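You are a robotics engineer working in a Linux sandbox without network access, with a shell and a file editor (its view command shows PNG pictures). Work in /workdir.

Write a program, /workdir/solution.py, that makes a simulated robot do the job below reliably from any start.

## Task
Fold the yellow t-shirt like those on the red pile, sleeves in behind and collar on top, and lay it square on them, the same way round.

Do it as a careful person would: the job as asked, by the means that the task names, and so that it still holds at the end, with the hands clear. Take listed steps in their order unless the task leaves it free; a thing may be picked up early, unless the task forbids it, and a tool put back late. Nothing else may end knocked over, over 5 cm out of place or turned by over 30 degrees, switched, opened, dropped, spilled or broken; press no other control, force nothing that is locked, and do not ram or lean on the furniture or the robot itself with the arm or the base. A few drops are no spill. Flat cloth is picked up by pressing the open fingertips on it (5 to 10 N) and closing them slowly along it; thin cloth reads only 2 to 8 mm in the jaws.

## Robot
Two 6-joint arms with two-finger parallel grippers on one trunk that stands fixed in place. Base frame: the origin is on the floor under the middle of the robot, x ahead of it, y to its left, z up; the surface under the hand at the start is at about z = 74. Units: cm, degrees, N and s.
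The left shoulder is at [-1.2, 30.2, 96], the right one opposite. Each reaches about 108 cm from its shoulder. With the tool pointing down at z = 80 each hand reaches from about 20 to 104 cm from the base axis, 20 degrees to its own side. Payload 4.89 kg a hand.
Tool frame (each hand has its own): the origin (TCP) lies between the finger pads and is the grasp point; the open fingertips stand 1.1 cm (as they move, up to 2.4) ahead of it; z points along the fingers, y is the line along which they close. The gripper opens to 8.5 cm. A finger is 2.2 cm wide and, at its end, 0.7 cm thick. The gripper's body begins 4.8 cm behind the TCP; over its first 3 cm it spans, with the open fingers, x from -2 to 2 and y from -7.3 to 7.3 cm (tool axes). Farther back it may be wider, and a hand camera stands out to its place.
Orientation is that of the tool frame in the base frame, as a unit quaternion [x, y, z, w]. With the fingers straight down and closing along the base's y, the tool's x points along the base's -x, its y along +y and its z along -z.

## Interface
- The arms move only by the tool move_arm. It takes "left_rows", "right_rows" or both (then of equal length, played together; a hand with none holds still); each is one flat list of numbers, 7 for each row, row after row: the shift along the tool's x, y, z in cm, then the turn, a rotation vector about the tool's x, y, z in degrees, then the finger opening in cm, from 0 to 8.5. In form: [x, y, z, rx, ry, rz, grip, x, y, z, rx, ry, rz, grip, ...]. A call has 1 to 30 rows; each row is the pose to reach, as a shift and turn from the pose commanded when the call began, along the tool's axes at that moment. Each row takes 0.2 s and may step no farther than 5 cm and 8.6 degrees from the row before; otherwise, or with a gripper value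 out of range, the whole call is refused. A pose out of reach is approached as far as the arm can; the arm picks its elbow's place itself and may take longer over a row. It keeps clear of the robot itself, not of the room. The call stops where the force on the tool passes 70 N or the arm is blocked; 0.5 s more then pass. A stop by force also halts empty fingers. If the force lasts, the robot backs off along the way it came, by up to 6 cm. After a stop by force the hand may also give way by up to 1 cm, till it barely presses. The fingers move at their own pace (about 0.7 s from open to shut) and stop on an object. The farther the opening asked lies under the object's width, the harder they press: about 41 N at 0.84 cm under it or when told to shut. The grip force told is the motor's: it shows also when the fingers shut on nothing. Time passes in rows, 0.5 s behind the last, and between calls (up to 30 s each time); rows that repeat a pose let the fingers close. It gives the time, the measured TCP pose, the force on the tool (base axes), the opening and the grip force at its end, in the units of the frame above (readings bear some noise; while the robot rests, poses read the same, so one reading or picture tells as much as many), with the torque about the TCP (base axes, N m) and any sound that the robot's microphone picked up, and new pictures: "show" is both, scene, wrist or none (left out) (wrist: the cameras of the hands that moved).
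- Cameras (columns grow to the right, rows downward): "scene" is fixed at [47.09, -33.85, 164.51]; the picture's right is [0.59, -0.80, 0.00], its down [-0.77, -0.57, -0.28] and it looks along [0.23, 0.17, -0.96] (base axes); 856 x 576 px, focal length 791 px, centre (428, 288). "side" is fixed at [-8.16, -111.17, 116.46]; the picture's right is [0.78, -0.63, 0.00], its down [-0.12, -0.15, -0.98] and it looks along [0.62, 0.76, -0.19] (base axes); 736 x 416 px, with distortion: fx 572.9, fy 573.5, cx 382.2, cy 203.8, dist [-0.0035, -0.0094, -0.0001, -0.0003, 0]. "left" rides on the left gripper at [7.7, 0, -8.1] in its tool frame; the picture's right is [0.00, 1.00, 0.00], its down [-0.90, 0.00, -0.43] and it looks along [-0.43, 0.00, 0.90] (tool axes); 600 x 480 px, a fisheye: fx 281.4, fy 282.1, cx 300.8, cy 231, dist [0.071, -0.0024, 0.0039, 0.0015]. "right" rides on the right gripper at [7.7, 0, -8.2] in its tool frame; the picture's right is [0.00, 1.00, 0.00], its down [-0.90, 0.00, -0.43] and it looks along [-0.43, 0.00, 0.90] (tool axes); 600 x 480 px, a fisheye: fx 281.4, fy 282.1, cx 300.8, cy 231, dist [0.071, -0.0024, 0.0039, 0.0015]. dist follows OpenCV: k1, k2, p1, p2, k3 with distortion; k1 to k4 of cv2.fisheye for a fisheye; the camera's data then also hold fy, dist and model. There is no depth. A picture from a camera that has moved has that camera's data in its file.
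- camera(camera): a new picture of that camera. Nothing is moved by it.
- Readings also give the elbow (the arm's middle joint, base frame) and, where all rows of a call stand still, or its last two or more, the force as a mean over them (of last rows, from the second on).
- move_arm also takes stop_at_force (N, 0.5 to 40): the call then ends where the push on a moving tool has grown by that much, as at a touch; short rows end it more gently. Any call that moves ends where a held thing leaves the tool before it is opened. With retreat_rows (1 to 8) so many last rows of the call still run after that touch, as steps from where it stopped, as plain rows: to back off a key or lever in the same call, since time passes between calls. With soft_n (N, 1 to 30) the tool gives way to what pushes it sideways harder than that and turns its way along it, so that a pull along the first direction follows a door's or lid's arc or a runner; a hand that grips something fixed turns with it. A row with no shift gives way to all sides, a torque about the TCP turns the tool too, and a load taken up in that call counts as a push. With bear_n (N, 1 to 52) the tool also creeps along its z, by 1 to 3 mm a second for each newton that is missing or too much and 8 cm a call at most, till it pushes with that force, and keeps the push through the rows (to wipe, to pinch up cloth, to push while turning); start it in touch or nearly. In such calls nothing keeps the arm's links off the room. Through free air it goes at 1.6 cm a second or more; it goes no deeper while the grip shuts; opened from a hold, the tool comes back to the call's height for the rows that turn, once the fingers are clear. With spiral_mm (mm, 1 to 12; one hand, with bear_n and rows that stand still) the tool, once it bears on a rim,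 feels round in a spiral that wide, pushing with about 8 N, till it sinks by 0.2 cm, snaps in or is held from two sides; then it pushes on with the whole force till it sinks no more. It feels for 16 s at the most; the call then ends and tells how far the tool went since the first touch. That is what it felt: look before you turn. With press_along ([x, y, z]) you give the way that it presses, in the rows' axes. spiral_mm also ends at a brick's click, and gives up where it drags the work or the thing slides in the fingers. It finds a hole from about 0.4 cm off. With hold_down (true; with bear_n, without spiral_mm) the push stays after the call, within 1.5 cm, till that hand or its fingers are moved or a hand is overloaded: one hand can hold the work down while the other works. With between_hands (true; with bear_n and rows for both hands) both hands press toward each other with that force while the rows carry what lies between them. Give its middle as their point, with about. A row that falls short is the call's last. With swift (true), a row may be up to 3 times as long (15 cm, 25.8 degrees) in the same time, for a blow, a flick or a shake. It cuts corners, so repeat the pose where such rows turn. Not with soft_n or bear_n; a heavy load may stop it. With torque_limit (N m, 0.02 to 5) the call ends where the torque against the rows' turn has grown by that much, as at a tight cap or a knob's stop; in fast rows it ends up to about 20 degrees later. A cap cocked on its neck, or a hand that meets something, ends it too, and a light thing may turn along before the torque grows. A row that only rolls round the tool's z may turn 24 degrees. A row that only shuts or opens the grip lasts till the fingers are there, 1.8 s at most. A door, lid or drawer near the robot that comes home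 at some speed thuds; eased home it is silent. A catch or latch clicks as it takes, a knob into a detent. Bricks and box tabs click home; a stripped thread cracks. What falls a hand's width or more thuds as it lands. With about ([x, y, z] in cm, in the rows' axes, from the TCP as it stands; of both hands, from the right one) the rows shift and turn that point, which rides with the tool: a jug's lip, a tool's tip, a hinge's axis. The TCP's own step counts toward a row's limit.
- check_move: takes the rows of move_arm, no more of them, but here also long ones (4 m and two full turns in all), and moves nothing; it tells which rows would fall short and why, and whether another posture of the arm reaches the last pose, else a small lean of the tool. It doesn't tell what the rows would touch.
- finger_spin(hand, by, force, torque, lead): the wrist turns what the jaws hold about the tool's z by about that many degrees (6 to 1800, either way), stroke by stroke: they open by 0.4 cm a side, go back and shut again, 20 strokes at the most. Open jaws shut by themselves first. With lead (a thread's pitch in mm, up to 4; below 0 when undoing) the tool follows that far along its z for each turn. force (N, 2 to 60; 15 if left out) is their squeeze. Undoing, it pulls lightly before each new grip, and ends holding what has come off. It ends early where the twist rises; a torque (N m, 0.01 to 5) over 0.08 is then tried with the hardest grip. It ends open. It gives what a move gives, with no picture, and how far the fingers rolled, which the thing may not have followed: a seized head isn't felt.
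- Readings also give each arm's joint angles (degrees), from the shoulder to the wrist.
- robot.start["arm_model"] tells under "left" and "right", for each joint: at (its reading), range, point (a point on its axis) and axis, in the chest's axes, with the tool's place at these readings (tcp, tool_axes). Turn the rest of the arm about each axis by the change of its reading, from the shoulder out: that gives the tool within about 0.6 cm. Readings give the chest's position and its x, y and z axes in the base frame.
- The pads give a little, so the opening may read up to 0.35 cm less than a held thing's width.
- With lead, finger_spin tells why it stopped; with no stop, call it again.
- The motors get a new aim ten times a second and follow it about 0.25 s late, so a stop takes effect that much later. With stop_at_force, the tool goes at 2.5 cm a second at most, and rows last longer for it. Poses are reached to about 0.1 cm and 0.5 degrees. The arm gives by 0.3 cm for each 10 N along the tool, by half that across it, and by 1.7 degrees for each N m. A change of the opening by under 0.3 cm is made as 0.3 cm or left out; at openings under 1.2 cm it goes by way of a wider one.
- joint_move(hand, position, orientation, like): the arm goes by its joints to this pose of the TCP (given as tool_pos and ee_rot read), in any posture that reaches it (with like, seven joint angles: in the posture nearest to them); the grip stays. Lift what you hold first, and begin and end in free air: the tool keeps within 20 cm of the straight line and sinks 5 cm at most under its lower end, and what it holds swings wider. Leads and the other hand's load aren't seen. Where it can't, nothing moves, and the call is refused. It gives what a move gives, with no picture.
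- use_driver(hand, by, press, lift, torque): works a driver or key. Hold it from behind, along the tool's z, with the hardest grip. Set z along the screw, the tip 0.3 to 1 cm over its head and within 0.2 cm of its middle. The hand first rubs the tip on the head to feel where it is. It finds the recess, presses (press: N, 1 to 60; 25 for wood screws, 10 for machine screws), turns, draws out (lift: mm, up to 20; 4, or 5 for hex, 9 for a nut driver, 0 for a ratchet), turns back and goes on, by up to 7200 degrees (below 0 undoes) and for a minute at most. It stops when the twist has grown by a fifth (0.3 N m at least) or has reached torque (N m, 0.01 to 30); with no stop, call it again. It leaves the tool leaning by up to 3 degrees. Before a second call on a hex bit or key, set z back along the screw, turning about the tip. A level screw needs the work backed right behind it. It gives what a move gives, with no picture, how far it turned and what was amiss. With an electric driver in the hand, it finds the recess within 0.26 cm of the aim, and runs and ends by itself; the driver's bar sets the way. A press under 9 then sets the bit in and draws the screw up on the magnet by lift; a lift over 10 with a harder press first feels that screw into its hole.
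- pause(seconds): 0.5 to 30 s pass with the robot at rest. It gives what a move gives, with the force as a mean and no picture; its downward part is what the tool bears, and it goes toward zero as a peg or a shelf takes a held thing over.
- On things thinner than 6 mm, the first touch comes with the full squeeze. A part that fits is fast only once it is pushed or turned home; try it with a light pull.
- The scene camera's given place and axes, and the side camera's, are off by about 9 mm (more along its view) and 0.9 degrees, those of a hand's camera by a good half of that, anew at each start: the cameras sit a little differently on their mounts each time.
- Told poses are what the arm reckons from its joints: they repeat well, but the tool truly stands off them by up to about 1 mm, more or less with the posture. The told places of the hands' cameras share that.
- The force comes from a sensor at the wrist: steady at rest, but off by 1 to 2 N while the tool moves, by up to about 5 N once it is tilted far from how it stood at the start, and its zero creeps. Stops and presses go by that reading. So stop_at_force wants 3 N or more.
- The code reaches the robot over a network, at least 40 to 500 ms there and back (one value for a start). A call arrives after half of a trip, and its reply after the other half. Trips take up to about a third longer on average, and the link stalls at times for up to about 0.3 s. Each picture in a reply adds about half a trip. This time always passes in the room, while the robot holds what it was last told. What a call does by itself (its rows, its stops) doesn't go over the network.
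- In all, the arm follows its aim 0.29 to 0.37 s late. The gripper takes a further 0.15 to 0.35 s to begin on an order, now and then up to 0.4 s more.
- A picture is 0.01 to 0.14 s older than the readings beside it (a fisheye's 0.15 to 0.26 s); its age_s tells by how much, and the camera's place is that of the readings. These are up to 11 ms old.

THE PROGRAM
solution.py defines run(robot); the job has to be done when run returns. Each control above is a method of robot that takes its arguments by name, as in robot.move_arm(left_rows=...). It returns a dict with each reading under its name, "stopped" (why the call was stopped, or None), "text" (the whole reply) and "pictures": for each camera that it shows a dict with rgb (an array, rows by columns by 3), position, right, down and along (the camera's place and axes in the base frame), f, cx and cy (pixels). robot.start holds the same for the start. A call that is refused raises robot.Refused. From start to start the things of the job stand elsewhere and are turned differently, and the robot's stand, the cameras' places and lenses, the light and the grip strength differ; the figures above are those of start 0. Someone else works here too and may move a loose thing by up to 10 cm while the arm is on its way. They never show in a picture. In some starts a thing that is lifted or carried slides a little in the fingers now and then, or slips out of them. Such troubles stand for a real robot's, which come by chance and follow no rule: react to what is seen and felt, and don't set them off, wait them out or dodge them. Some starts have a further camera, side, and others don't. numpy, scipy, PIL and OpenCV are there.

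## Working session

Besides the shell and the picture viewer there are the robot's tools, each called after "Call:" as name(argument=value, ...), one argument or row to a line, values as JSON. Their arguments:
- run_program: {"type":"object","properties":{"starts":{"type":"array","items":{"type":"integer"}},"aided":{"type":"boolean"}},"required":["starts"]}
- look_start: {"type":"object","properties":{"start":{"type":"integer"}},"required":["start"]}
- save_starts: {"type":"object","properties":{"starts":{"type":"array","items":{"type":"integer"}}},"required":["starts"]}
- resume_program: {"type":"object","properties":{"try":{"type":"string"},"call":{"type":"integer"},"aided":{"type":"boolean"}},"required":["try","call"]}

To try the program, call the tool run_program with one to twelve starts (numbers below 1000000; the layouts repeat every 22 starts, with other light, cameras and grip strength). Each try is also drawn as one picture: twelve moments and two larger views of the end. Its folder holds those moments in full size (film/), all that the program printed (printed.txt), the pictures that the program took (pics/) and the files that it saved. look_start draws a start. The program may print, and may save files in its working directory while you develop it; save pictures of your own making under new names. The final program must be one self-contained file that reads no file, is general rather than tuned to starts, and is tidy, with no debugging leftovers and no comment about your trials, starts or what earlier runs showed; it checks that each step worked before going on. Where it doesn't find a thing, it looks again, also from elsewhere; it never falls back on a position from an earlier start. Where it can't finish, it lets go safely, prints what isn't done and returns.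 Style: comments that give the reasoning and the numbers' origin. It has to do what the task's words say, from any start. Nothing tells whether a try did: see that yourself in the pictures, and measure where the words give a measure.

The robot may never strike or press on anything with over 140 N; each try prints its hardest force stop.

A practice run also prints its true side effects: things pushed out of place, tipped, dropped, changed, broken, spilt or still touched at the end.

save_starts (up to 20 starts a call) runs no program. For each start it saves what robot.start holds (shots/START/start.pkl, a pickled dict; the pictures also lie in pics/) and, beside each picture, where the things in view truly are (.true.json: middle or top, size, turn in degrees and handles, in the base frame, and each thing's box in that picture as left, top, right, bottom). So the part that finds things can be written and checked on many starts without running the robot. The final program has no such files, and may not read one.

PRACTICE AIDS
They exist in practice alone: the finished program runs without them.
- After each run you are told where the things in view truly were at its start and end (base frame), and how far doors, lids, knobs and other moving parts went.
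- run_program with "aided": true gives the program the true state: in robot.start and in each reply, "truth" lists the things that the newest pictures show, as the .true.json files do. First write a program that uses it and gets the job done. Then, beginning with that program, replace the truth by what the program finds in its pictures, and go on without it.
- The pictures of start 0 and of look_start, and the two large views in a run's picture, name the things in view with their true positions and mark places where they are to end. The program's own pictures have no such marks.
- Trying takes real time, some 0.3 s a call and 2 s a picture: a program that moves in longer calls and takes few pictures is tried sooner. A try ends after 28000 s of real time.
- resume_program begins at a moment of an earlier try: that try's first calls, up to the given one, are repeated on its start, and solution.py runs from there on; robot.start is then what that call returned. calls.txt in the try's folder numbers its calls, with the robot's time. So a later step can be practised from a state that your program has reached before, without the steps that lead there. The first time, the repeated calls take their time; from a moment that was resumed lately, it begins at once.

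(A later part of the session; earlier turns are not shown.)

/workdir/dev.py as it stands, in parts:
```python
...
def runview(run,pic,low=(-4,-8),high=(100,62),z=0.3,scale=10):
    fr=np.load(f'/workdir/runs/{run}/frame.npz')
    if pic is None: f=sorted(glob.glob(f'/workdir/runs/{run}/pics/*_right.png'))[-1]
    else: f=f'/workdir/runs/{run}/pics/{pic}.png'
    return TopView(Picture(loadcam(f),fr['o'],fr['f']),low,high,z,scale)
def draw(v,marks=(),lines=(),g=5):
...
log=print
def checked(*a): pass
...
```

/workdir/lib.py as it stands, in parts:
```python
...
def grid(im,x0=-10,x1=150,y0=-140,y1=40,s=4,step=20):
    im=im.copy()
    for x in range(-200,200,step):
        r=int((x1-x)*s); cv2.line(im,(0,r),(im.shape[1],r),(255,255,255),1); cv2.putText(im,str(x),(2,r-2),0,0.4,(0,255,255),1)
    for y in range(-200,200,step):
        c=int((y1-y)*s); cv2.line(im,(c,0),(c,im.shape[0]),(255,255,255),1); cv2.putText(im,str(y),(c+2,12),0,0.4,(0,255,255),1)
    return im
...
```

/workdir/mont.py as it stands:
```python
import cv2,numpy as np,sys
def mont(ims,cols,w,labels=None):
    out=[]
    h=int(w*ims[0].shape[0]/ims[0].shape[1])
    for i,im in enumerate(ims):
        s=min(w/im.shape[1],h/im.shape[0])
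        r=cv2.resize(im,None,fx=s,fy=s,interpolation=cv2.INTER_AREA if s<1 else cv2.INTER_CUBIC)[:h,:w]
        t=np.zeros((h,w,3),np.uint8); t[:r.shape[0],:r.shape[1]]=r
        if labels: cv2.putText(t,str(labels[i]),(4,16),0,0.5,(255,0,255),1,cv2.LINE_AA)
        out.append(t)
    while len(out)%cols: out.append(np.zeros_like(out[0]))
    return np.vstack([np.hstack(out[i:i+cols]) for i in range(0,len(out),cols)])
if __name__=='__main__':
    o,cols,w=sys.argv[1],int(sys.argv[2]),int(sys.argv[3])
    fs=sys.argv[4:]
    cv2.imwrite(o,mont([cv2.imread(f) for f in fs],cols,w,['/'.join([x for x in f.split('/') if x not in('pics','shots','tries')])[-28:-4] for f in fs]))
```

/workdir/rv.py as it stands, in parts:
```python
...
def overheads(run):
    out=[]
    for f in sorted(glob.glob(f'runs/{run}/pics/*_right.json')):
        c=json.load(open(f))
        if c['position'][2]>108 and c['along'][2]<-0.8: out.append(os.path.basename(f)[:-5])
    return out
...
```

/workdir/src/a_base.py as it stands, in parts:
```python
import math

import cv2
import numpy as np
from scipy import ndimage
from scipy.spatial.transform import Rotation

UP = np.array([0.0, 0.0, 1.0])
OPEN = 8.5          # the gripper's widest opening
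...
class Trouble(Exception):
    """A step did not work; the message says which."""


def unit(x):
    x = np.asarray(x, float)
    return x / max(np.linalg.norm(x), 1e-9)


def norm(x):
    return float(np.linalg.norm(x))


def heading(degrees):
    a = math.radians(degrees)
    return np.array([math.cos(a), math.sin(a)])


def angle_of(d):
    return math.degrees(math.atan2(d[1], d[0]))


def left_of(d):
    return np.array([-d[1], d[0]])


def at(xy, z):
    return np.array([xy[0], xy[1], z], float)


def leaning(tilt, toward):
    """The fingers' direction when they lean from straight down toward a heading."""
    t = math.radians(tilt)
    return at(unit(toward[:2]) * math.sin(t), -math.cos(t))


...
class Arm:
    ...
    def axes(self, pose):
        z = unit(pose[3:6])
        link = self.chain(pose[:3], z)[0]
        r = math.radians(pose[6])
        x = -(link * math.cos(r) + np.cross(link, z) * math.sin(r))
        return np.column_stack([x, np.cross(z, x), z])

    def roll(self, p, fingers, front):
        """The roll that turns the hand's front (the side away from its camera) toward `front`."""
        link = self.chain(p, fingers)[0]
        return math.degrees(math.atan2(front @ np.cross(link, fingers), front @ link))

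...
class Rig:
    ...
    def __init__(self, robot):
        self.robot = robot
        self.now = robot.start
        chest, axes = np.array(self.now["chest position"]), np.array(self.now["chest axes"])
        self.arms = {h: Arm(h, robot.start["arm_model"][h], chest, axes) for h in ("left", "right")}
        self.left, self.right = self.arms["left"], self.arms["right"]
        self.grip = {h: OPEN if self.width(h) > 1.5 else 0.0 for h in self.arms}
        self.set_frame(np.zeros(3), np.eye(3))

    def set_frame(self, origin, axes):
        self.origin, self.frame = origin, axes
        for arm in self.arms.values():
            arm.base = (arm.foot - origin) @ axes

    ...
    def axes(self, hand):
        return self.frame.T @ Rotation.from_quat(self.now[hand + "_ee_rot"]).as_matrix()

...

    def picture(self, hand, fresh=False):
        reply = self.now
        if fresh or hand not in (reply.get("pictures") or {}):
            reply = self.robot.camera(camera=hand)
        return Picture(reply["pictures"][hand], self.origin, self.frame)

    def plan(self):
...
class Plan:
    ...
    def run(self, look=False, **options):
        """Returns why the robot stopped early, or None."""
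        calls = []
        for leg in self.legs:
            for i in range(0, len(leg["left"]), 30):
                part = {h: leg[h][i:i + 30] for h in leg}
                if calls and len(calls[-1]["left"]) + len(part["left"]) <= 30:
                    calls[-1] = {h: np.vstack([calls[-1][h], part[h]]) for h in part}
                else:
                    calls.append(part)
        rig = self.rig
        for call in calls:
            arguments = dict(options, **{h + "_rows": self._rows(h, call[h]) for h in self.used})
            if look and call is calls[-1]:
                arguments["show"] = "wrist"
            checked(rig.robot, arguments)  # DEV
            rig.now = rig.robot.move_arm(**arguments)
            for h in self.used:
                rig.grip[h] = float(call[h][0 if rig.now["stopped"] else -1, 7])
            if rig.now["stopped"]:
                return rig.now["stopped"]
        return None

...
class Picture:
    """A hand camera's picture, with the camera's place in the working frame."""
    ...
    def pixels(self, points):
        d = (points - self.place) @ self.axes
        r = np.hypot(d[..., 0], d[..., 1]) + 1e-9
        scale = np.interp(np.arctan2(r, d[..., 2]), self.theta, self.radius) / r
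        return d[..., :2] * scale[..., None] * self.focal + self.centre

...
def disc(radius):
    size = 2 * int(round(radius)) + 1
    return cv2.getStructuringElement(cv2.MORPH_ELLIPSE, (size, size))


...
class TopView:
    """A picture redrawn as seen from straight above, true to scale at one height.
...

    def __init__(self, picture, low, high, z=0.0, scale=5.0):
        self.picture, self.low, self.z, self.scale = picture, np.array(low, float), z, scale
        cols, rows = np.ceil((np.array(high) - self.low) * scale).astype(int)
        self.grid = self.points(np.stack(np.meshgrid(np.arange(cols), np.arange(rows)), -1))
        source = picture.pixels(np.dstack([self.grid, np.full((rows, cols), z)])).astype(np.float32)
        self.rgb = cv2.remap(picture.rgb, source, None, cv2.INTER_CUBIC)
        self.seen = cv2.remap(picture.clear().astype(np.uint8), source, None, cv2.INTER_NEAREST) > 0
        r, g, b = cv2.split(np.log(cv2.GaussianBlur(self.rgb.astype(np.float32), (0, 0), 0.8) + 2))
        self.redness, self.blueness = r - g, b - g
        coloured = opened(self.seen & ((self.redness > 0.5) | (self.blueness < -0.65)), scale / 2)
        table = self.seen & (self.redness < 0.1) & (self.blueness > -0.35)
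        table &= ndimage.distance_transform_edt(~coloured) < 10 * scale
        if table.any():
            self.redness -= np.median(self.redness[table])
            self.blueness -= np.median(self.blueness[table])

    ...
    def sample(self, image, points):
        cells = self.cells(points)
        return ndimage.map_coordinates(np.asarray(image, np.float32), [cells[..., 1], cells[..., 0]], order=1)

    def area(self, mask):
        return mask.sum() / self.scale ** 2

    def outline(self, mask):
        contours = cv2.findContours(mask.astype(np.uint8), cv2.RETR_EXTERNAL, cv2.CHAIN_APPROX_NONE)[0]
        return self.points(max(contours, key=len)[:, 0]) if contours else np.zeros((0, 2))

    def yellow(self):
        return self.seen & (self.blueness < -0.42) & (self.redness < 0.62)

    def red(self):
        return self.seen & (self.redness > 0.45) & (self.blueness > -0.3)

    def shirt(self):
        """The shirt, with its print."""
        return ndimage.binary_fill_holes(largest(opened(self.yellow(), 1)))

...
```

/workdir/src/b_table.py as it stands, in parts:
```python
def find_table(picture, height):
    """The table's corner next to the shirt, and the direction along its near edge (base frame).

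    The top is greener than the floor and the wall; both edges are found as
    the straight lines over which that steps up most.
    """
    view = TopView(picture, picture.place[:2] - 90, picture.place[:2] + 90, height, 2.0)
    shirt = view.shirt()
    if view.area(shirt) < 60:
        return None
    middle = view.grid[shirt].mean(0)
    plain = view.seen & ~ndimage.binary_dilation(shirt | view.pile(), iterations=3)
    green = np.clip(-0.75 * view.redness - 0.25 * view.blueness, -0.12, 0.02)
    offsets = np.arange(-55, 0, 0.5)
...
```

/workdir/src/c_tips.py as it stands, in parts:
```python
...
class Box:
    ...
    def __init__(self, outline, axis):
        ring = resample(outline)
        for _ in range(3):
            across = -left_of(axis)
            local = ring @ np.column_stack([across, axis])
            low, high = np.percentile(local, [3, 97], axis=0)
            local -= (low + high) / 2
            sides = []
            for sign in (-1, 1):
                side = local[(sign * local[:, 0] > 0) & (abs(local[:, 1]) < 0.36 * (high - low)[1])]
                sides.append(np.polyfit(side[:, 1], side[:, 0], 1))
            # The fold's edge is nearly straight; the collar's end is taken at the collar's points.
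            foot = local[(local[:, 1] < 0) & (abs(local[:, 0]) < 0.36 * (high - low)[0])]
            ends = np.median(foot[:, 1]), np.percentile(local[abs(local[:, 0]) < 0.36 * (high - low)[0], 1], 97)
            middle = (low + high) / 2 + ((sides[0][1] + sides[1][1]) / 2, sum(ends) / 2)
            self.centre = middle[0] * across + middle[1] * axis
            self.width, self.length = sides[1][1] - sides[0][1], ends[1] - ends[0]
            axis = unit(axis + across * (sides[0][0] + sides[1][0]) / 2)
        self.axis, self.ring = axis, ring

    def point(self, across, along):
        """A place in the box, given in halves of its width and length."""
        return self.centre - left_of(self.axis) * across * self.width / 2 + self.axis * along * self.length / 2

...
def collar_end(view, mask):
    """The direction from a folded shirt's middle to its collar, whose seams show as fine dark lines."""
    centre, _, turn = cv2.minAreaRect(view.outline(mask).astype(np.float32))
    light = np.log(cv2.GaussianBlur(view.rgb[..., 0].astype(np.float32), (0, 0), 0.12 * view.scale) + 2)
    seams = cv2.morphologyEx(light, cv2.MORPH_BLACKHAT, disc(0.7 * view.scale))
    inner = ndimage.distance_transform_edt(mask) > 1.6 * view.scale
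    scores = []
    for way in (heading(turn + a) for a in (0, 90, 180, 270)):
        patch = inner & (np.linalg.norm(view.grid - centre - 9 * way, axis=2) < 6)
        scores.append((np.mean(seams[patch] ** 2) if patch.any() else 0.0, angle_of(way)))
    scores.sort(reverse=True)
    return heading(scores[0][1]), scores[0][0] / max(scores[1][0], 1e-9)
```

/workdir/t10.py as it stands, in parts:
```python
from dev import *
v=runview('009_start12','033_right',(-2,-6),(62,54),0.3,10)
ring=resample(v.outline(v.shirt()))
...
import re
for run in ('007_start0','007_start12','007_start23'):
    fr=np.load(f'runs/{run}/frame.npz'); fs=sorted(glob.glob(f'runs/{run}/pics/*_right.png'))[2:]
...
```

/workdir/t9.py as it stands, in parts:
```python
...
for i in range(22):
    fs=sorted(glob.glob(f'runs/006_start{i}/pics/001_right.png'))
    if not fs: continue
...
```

View /workdir/v/a.png

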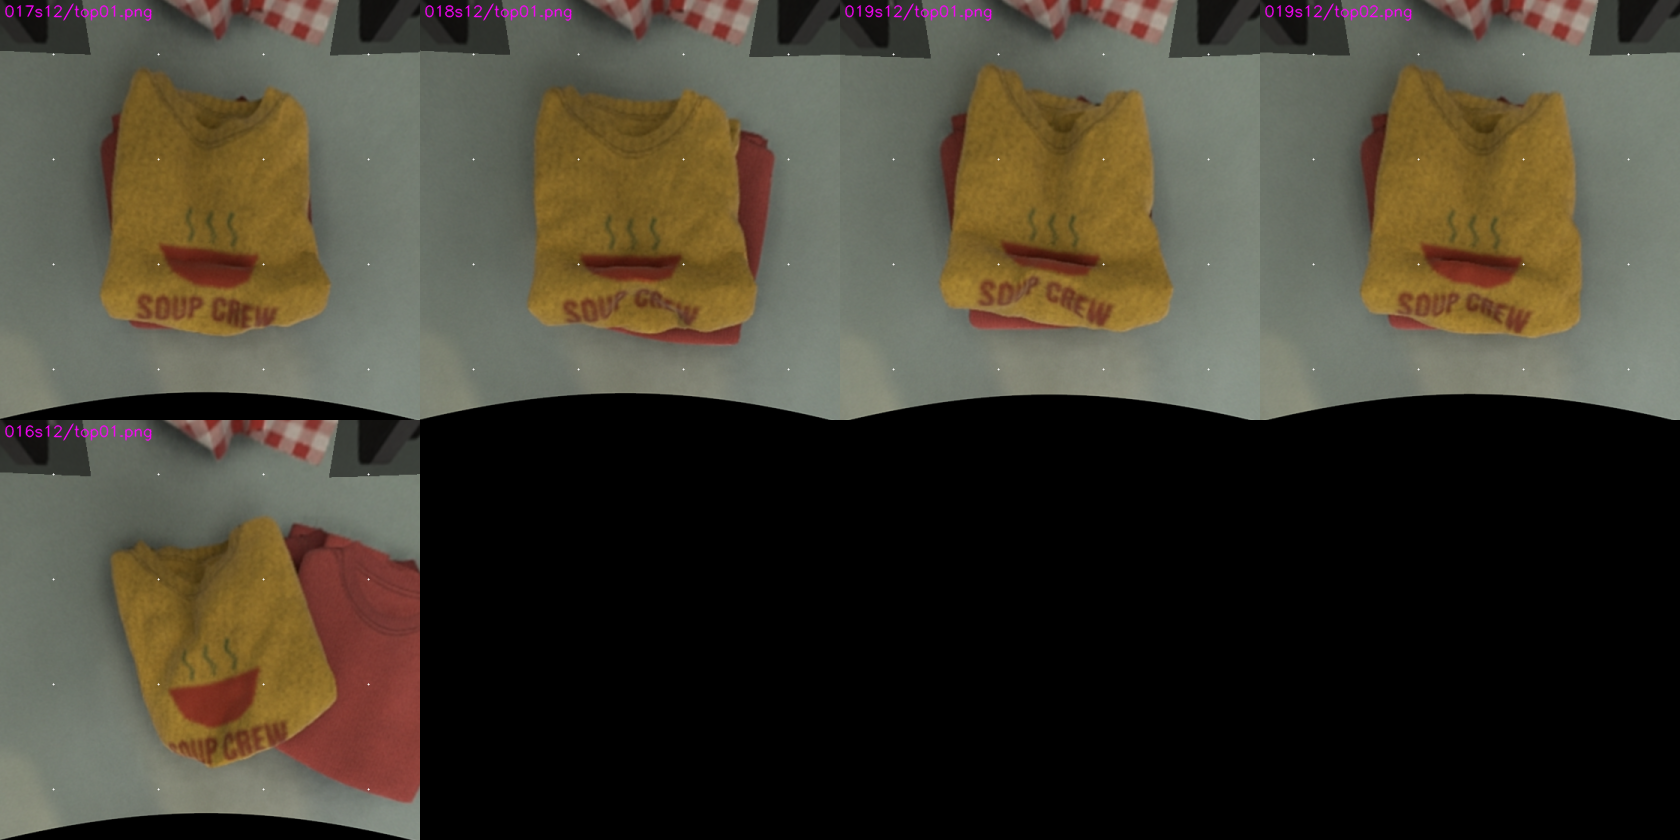

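```bash
cd /workdir; mkdir -p old; cp -r src old/src_v1; rm src/b_table.py src/c_tips.py src/e_spread.py
python3 - <<'E'
s=open('src/a_base.py').read()
s=s.replace('''import math

import cv2
import numpy as np
from scipy import ndimage
from scipy.spatial.transform import Rotation
''','''import math

import cv2
import numpy as np
from scipy import ndimage
from scipy.spatial import cKDTree
from scipy.spatial.transform import Rotation
''')
s=s.replace('''    """A step did not work; the message says which."""
''','''    """A step did not work, but may be tried again."""


class Spoilt(Trouble):
    """The shirt isn't as the next step needs it, and has to be spread out anew."""


class Lost(Trouble):
    """There is no way to go on."""
''')
s=s.replace('''def leaning(tilt''','''def sides_of(axis):
    """The matrix that takes a point to (right of the axis, along it)."""
    return np.column_stack([-left_of(axis), axis])


def leaning(tilt''')
s=s.replace('''        self.set_frame(np.zeros(3), np.eye(3))
''','''        self.camera_shift = {h: np.zeros(3) for h in self.arms}   # in the tool's axes
        self.set_frame(np.zeros(3), np.eye(3))
''')
s=s.replace('''    def picture(self, hand, fresh=False):
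        reply = self.now
        if fresh or hand not in (reply.get("pictures") or {}):
            reply = self.robot.camera(camera=hand)
        return Picture(reply["pictures"][hand], self.origin, self.frame)
''','''    def picture(self, hand):
        reply = self.now
        if hand not in (reply.get("pictures") or {}):
            reply = self.robot.camera(camera=hand)
        picture = Picture(reply["pictures"][hand], self.origin, self.frame)
        picture.place += self.axes(hand) @ self.camera_shift[hand]
        return picture
''')
s=s.replace("            checked(rig.robot, arguments)  # DEV\n","")
s=s.replace('''    def shirt(self):''','''    def bare(self):
        """The table's own colour; the hands are as grey, but far darker."""
        grey = self.seen & (abs(self.redness) < 0.12) & (abs(self.blueness) < 0.2)
        return grey & (self.rgb[..., 1] > 0.55 * np.median(self.rgb[grey, 1])) if grey.any() else grey

    def shirt(self):''')
open('src/a_base.py','w').write(s)
E
cat > src/b_shapes.py <<'E'


# ---------------------------------------------------------------- shapes

def find_table(picture, height):
    """The table's corner next to the shirt, and the direction along its near edge (base frame).

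    The top is greener than the floor and the wall; both edges are found as
    the straight lines over which that steps up most.
    """
    view = TopView(picture, picture.place[:2] - 90, picture.place[:2] + 90, height, 2.0)
    shirt, pile = view.shirt(), view.pile()
    if view.area(shirt) < 60 or view.area(pile) < 100:
        return None
    middle = view.grid[shirt].mean(0)
    plain = view.seen & ~ndimage.binary_dilation(shirt | pile, iterations=3)
    green = np.clip(-0.75 * view.redness - 0.25 * view.blueness, -0.12, 0.02)
    offsets = np.arange(-55, 0, 0.5)

    def edge(inward, span):
        points = middle + offsets[:, None, None] * inward + span[None, :, None] * left_of(inward)
        values, valid = view.sample(green, points), view.sample(plain, points) > 0.99
        steps = np.where(valid[6:] & valid[:-6], values[6:] - values[:-6], 0).mean(1)
        steps = ndimage.gaussian_filter1d(steps, 2)
        return steps.max(), offsets[3 + steps.argmax()]

    ahead = angle_of(middle)
    _, angle = max((edge(heading(a), np.arange(-70, 15))[0], a) for a in ahead + np.arange(-60, 30, 1.0))
    inward = heading(angle)
    along = -left_of(inward)
    near_step, near = edge(inward, np.arange(-40, 15))
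    end_step, end = edge(along, np.arange(near + 3, near + 45))
    if min(near_step, end_step) < 0.012:
        return None
    return middle + near * inward + end * along, along


def near_edge(view, x):
    """The table's near edge beside x, where the working frame only has it to about 1 cm."""
    green = np.clip(-0.75 * view.redness - 0.25 * view.blueness, -0.12, 0.02)
    plain = view.seen & ~ndimage.binary_dilation(view.shirt(), iterations=int(view.scale))
    ys = np.arange(-3, 3, 0.1)
    points = np.dstack(np.meshgrid(x + np.arange(-20, 20.0), ys))
    values, valid = view.sample(green, points), view.sample(plain, points) > 0.99
    steps = np.where(valid[10:] & valid[:-10], values[10:] - values[:-10], 0).mean(1)
    return ys[5 + ndimage.gaussian_filter1d(steps, 3).argmax()]


def spaced(polygon, step):
    """Evenly spaced points round a closed polygon."""
    ring = np.vstack([polygon, polygon[:1]])
    run = np.r_[0, np.cumsum(np.linalg.norm(np.diff(ring, axis=0), axis=1))]
    return np.column_stack([np.interp(np.arange(0, run[-1], step), run, ring[:, k]) for k in (0, 1)])


class Tip:
    """A corner of an outline: its place, the way it points, and how far it turns (degrees)."""

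    def __init__(self, place, out, turn):
        self.place, self.out, self.turn = place, out, turn


def find_tips(ring, least=35):
    """Corners, judged over 3 cm of the outline to each side."""
    count = int(3.0 / TopView.STEP)
    before, after = ring - np.roll(ring, count, 0), np.roll(ring, -count, 0) - ring
    turn = np.degrees(np.arctan2(before[:, 0] * after[:, 1] - before[:, 1] * after[:, 0], (before * after).sum(1)))
    peaks = (turn == ndimage.maximum_filter1d(turn, 2 * count + 1, mode="wrap")) & (turn > least)
    return [Tip(ring[i], unit(unit(before[i]) - unit(after[i])), turn[i]) for i in np.flatnonzero(peaks)]


def triangulate(first, second, point):
    """Where a tip truly is that the first picture shows over a point of the table: where both agree."""
    patch = np.dstack([*np.meshgrid(*[np.linspace(-0.7, 0.7, 15)] * 2), np.zeros((15, 15))])
    logs = [np.log(cv2.GaussianBlur(p.rgb.astype(np.float32), (0, 0), 1.0) + 2) for p in (first, second)]
    bluenesses = [image[..., 2] - image[..., 1] for image in logs]

    def mismatch(place):
        a, b = (cv2.remap(image, p.pixels(place + patch).astype(np.float32), None, cv2.INTER_LINEAR)
                for image, p in zip(bluenesses, (first, second)))
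        return (a - b).var()

    ray = (first.place - at(point, 0)) / first.place[2]
    return min((at(point, 0) + z * ray for z in np.arange(-1.0, 9.0, 0.1)), key=mismatch)


class Layout:
    """The shirt's pattern fitted to its outline, lying open with the collar away from the robot.

    Its own coordinates are x to the right of the middle line and y up from the
    hem. Only the named sides (-1 left, 1 right) are fitted; the other is folded in.
    """

    # Half of the outline, from the middle of the hem round to the neck, measured on the flat shirt.
    HALF = np.array([(0, 0), (16, 0), (16.8, 27.5), (20.5, 27), (25.3, 34.5), (15, 42.2), (7, 46), (5.8, 47.2), (0, 46)])
    HEM, ARMPIT, CUFF, COLLAR = HALF[[1, 2, 4, 7]]

    def __init__(self, view, sides=(-1, 1)):
        mask = view.shirt()
        ring = view.outline(mask)
        pattern = spaced(np.vstack([self.HALF, self.HALF[-2:0:-1] * (-1, 1)]), 0.5)
        pattern = pattern[np.any([side * pattern[:, 0] > -self.COLLAR[0] for side in sides], axis=0)]
        body = abs(pattern[:, 0]) <= self.ARMPIT[0]
        tree = cKDTree(ring)
        self.axis, self.origin = heading(90), ring.mean(0) - pattern.mean(0)
        for reach in np.geomspace(8, 1, 60):
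            gaps, nearest = tree.query(self.place(pattern))
            # Sleeves lie as they fall, and a rumpled stretch shouldn't pull the fit.
            weights = np.where(body, 1.0, 0.3) / (1 + (gaps / reach) ** 2)
            a, b = (np.average(p, 0, weights) for p in (pattern, ring[nearest]))
            m = (pattern - a).T @ ((ring[nearest] - b) * weights[:, None])
            self.axis = left_of(unit([m[0, 0] + m[1, 1], m[0, 1] - m[1, 0]]))
            self.origin = b - sides_of(self.axis) @ a
        self.ring = (ring - self.origin) @ sides_of(self.axis)
        self.misfit = np.percentile(gaps[body], 93)
        self.sleeves = min(self.edge(side, self.CUFF[1], 8) for side in sides)
        # The print, which is on the front, covers about 40 cm2.
        self.face_up = view.area(mask & ~view.yellow()) > 10

    def place(self, points):
        return self.origin + np.asarray(points) @ sides_of(self.axis).T

    def edge(self, side, y, span=1.5):
        """How far the outline reaches to one side, about the height y."""
        return (side * self.ring[abs(self.ring[:, 1] - y) < span, 0]).max(initial=0.0)

    def holds(self, side):
        """Where to pinch a side: just inside its hem corner and its cuff's outer corner."""
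        low, high = (self.ring[(self.ring[:, 1] > self.ARMPIT[1] / 2) == upper] for upper in (False, True))
        hem = low[np.argmax(low @ (side, -1))] + (-1.2 * side, 1.7)
        cuff = high[np.argmax(high @ (side, 0.15))] + (-1.4 * side, -0.2)
        return {"left": hem, "right": cuff}


class Box:
    """A rectangle fitted to an outline's four sides; `axis` points along its length, to the collar."""

    def __init__(self, ring, axis):
        for _ in range(3):
            local = ring @ sides_of(axis)
            low, high = np.percentile(local, [3, 97], axis=0)
            local -= (low + high) / 2
            # Corners are rounded, so each side is judged by its middle 70 %.
            inner = abs(local) < 0.35 * (high - low)
            flanks = [np.polyfit(*local[(side * local[:, 0] > 0) & inner[:, 1]].T[::-1], 1) for side in (-1, 1)]
            # The fold's edge is nearly straight; the collar's end is taken at the collar's points.
            ends = np.median(local[(local[:, 1] < 0) & inner[:, 0], 1]), np.percentile(local[inner[:, 0], 1], 95)
            self.centre = sides_of(axis) @ ((low + high) / 2 + ((flanks[0][1] + flanks[1][1]) / 2, sum(ends) / 2))
            self.width, self.length = flanks[1][1] - flanks[0][1], ends[1] - ends[0]
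            axis = unit(sides_of(axis) @ ((flanks[0][0] + flanks[1][0]) / 2, 1))
        self.axis, self.ring = axis, ring

    def point(self, across, along):
        """A place in the box, given in halves of its width and length."""
        return self.centre + sides_of(self.axis) @ (across * self.width / 2, along * self.length / 2)

    def corners(self):
        return np.array([self.point(*c) for c in ((-1, -1), (1, -1), (1, 1), (-1, 1))])

    def beyond(self, points):
        """How far points lie outside the box (below 0: inside)."""
        return (abs((points - self.centre) @ sides_of(self.axis)) - (self.width / 2, self.length / 2)).max(-1)

    def follow(self, view):
        """Shift and turn the box to where it holds most red and least bare table; hidden parts don't count."""
        evidence = view.red().astype(np.float32) - view.bare()
        cells = np.arange(-17 * view.scale, 17 * view.scale + 1) / view.scale
        around, axis = self.centre + np.dstack(np.meshgrid(cells, cells)), self.axis
        fits = []
        for turn in sorted(range(-30, 31, 3), key=abs):
            self.axis = heading(angle_of(axis) + turn)
            score = cv2.filter2D(evidence, -1, (self.beyond(around) < 0).astype(np.float32), borderType=cv2.BORDER_CONSTANT)
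            if turn == 0:
                # A move must win by a strip 1.2 cm wide, which is more than this oblique view errs by.
                fits.append((view.sample(score, self.centre[None])[0] + 1.2 * self.length * view.scale ** 2, self.centre, axis))
            fits.append((score.max(), view.grid.reshape(-1, 2)[score.argmax()], self.axis))
        log("follow", np.array([f[0] for f in fits[:4]]) / view.scale ** 2, fits[1][1] - self.centre)  # DEV
        _, self.centre, self.axis = max(fits, key=lambda fit: fit[0])


def collar_end(view, mask):
    """The direction from a folded shirt's middle to its collar, whose seams show as fine dark lines."""
    centre, _, turn = cv2.minAreaRect(view.outline(mask).astype(np.float32))
    light = np.log(cv2.GaussianBlur(view.rgb[..., 0].astype(np.float32), (0, 0), 0.12 * view.scale) + 2)
    seams = cv2.morphologyEx(light, cv2.MORPH_BLACKHAT, disc(0.7 * view.scale))
    inner = ndimage.distance_transform_edt(mask) > 1.6 * view.scale

    def score(way):
        patch = inner & (np.linalg.norm(view.grid - centre - 9 * way, axis=2) < 6)
        return np.mean(seams[patch] ** 2) if patch.any() else 0.0

    return max((heading(turn + a) for a in (0, 90, 180, 270)), key=score)
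E
python3 - <<'E'
s=open('/workdir/src/a_base.py').read()
s=s.replace('''    def outline(self, mask):
        contours = cv2.findContours(mask.astype(np.uint8), cv2.RETR_EXTERNAL, cv2.CHAIN_APPROX_NONE)[0]
        return self.points(max(contours, key=len)[:, 0]) if contours else np.zeros((0, 2))
''','''    def outline(self, mask):
        """A patch's outline as evenly spaced, lightly smoothed points, anticlockwise."""
        if self.area(mask) < 8:
            raise Trouble("the cloth isn't in the picture")
        contour = max(cv2.findContours(mask.astype(np.uint8), cv2.RETR_EXTERNAL, cv2.CHAIN_APPROX_NONE)[0], key=len)
        ring = self.points(contour[::1 if cv2.contourArea(contour, True) > 0 else -1, 0])
        return spaced(ndimage.gaussian_filter1d(ring, 1.0, axis=0, mode="wrap"), self.STEP)
''')
s=s.replace('''    def __init__(self, picture, low, high, z=0.0, scale=5.0):
        self.picture, self.low, self.z, self.scale = picture, np.array(low, float), z, scale
''','''    STEP = 0.25   # between an outline's points

    def __init__(self, picture, low, high, z=0.0, scale=5.0):
        self.low, self.scale = np.array(low, float), scale
''')
open('/workdir/src/a_base.py','w').write(s)
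E
cat > t11.py <<'E'
from dev import *
ims=[]
for run,pic,sides in (('009_start12',None,(-1,1)),('007_start12',None,(-1,1)),('010_start12',0,(-1,)),('006_start3','001_right',(-1,1))):
    if pic==0:
        fs=[f for f in sorted(glob.glob(f'runs/{run}/pics/*_right.json')) if json.load(open(f))['position'][2]>125]; pic=os.path.basename(fs[-1])[:-5]
    v=runview(run,pic,(-4,-8),(66,62),0.3,6); L=Layout(v,sides)
    P=L.place(np.vstack([L.HALF,L.HALF[-2:0:-1]*(-1,1)]))
    print(run,L.origin,angle_of(L.axis),L.misfit,L.sleeves,L.face_up,v.area(v.shirt()),v.area(v.shirt()&~v.yellow()),[round(L.edge(1,y),1) for y in (4,12,23,34,41)], near_edge(v,28))
    try: mk=[L.place(p) for s in sides for p in L.holds(s).values()]
    except Exception as e: mk=[]; print(e)
    ims.append(draw(v,mk,[P]))
cv2.imwrite('v/a.png',mont(ims,4,420,['']*4))
E
python3 t11.py
```

```text
009_start12 [26.23  0.29] 84.6743044874736 1.7218764427782614 24.190963776439027 False 1587.9166666666667 0.0 [np.float64(14.8), np.float64(15.5), np.float64(16.4), np.float64(24.2), np.float64(19.9)] -0.2999999999999976
007_start12 [39.88 -0.95] 98.81710648948099 5.77129021453875 22.13383120081944 True 1308.5 33.75 [np.float64(9.2), np.float64(12.8), np.float64(16.2), np.float64(25.6), np.float64(12.6)] 2.6645352591003757e-15
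010_start12 [27.94  0.04] 86.45252600633239 1.0617793414406966 26.54741824926397 False 1137.6666666666667 0.0 [np.float64(5.4), np.float64(5.8), np.float64(7.1), np.float64(8.1), np.float64(8.3)] -0.1999999999999975
006_start3 [26.03 15.17] 85.65532554995802 28.2188635126402 0.0 False 346.69444444444446 0.16666666666666666 [np.float64(16.3), np.float64(15.6), np.float64(0.0), np.float64(0.0), np.float64(0.0)] 0.10000000000000275
```

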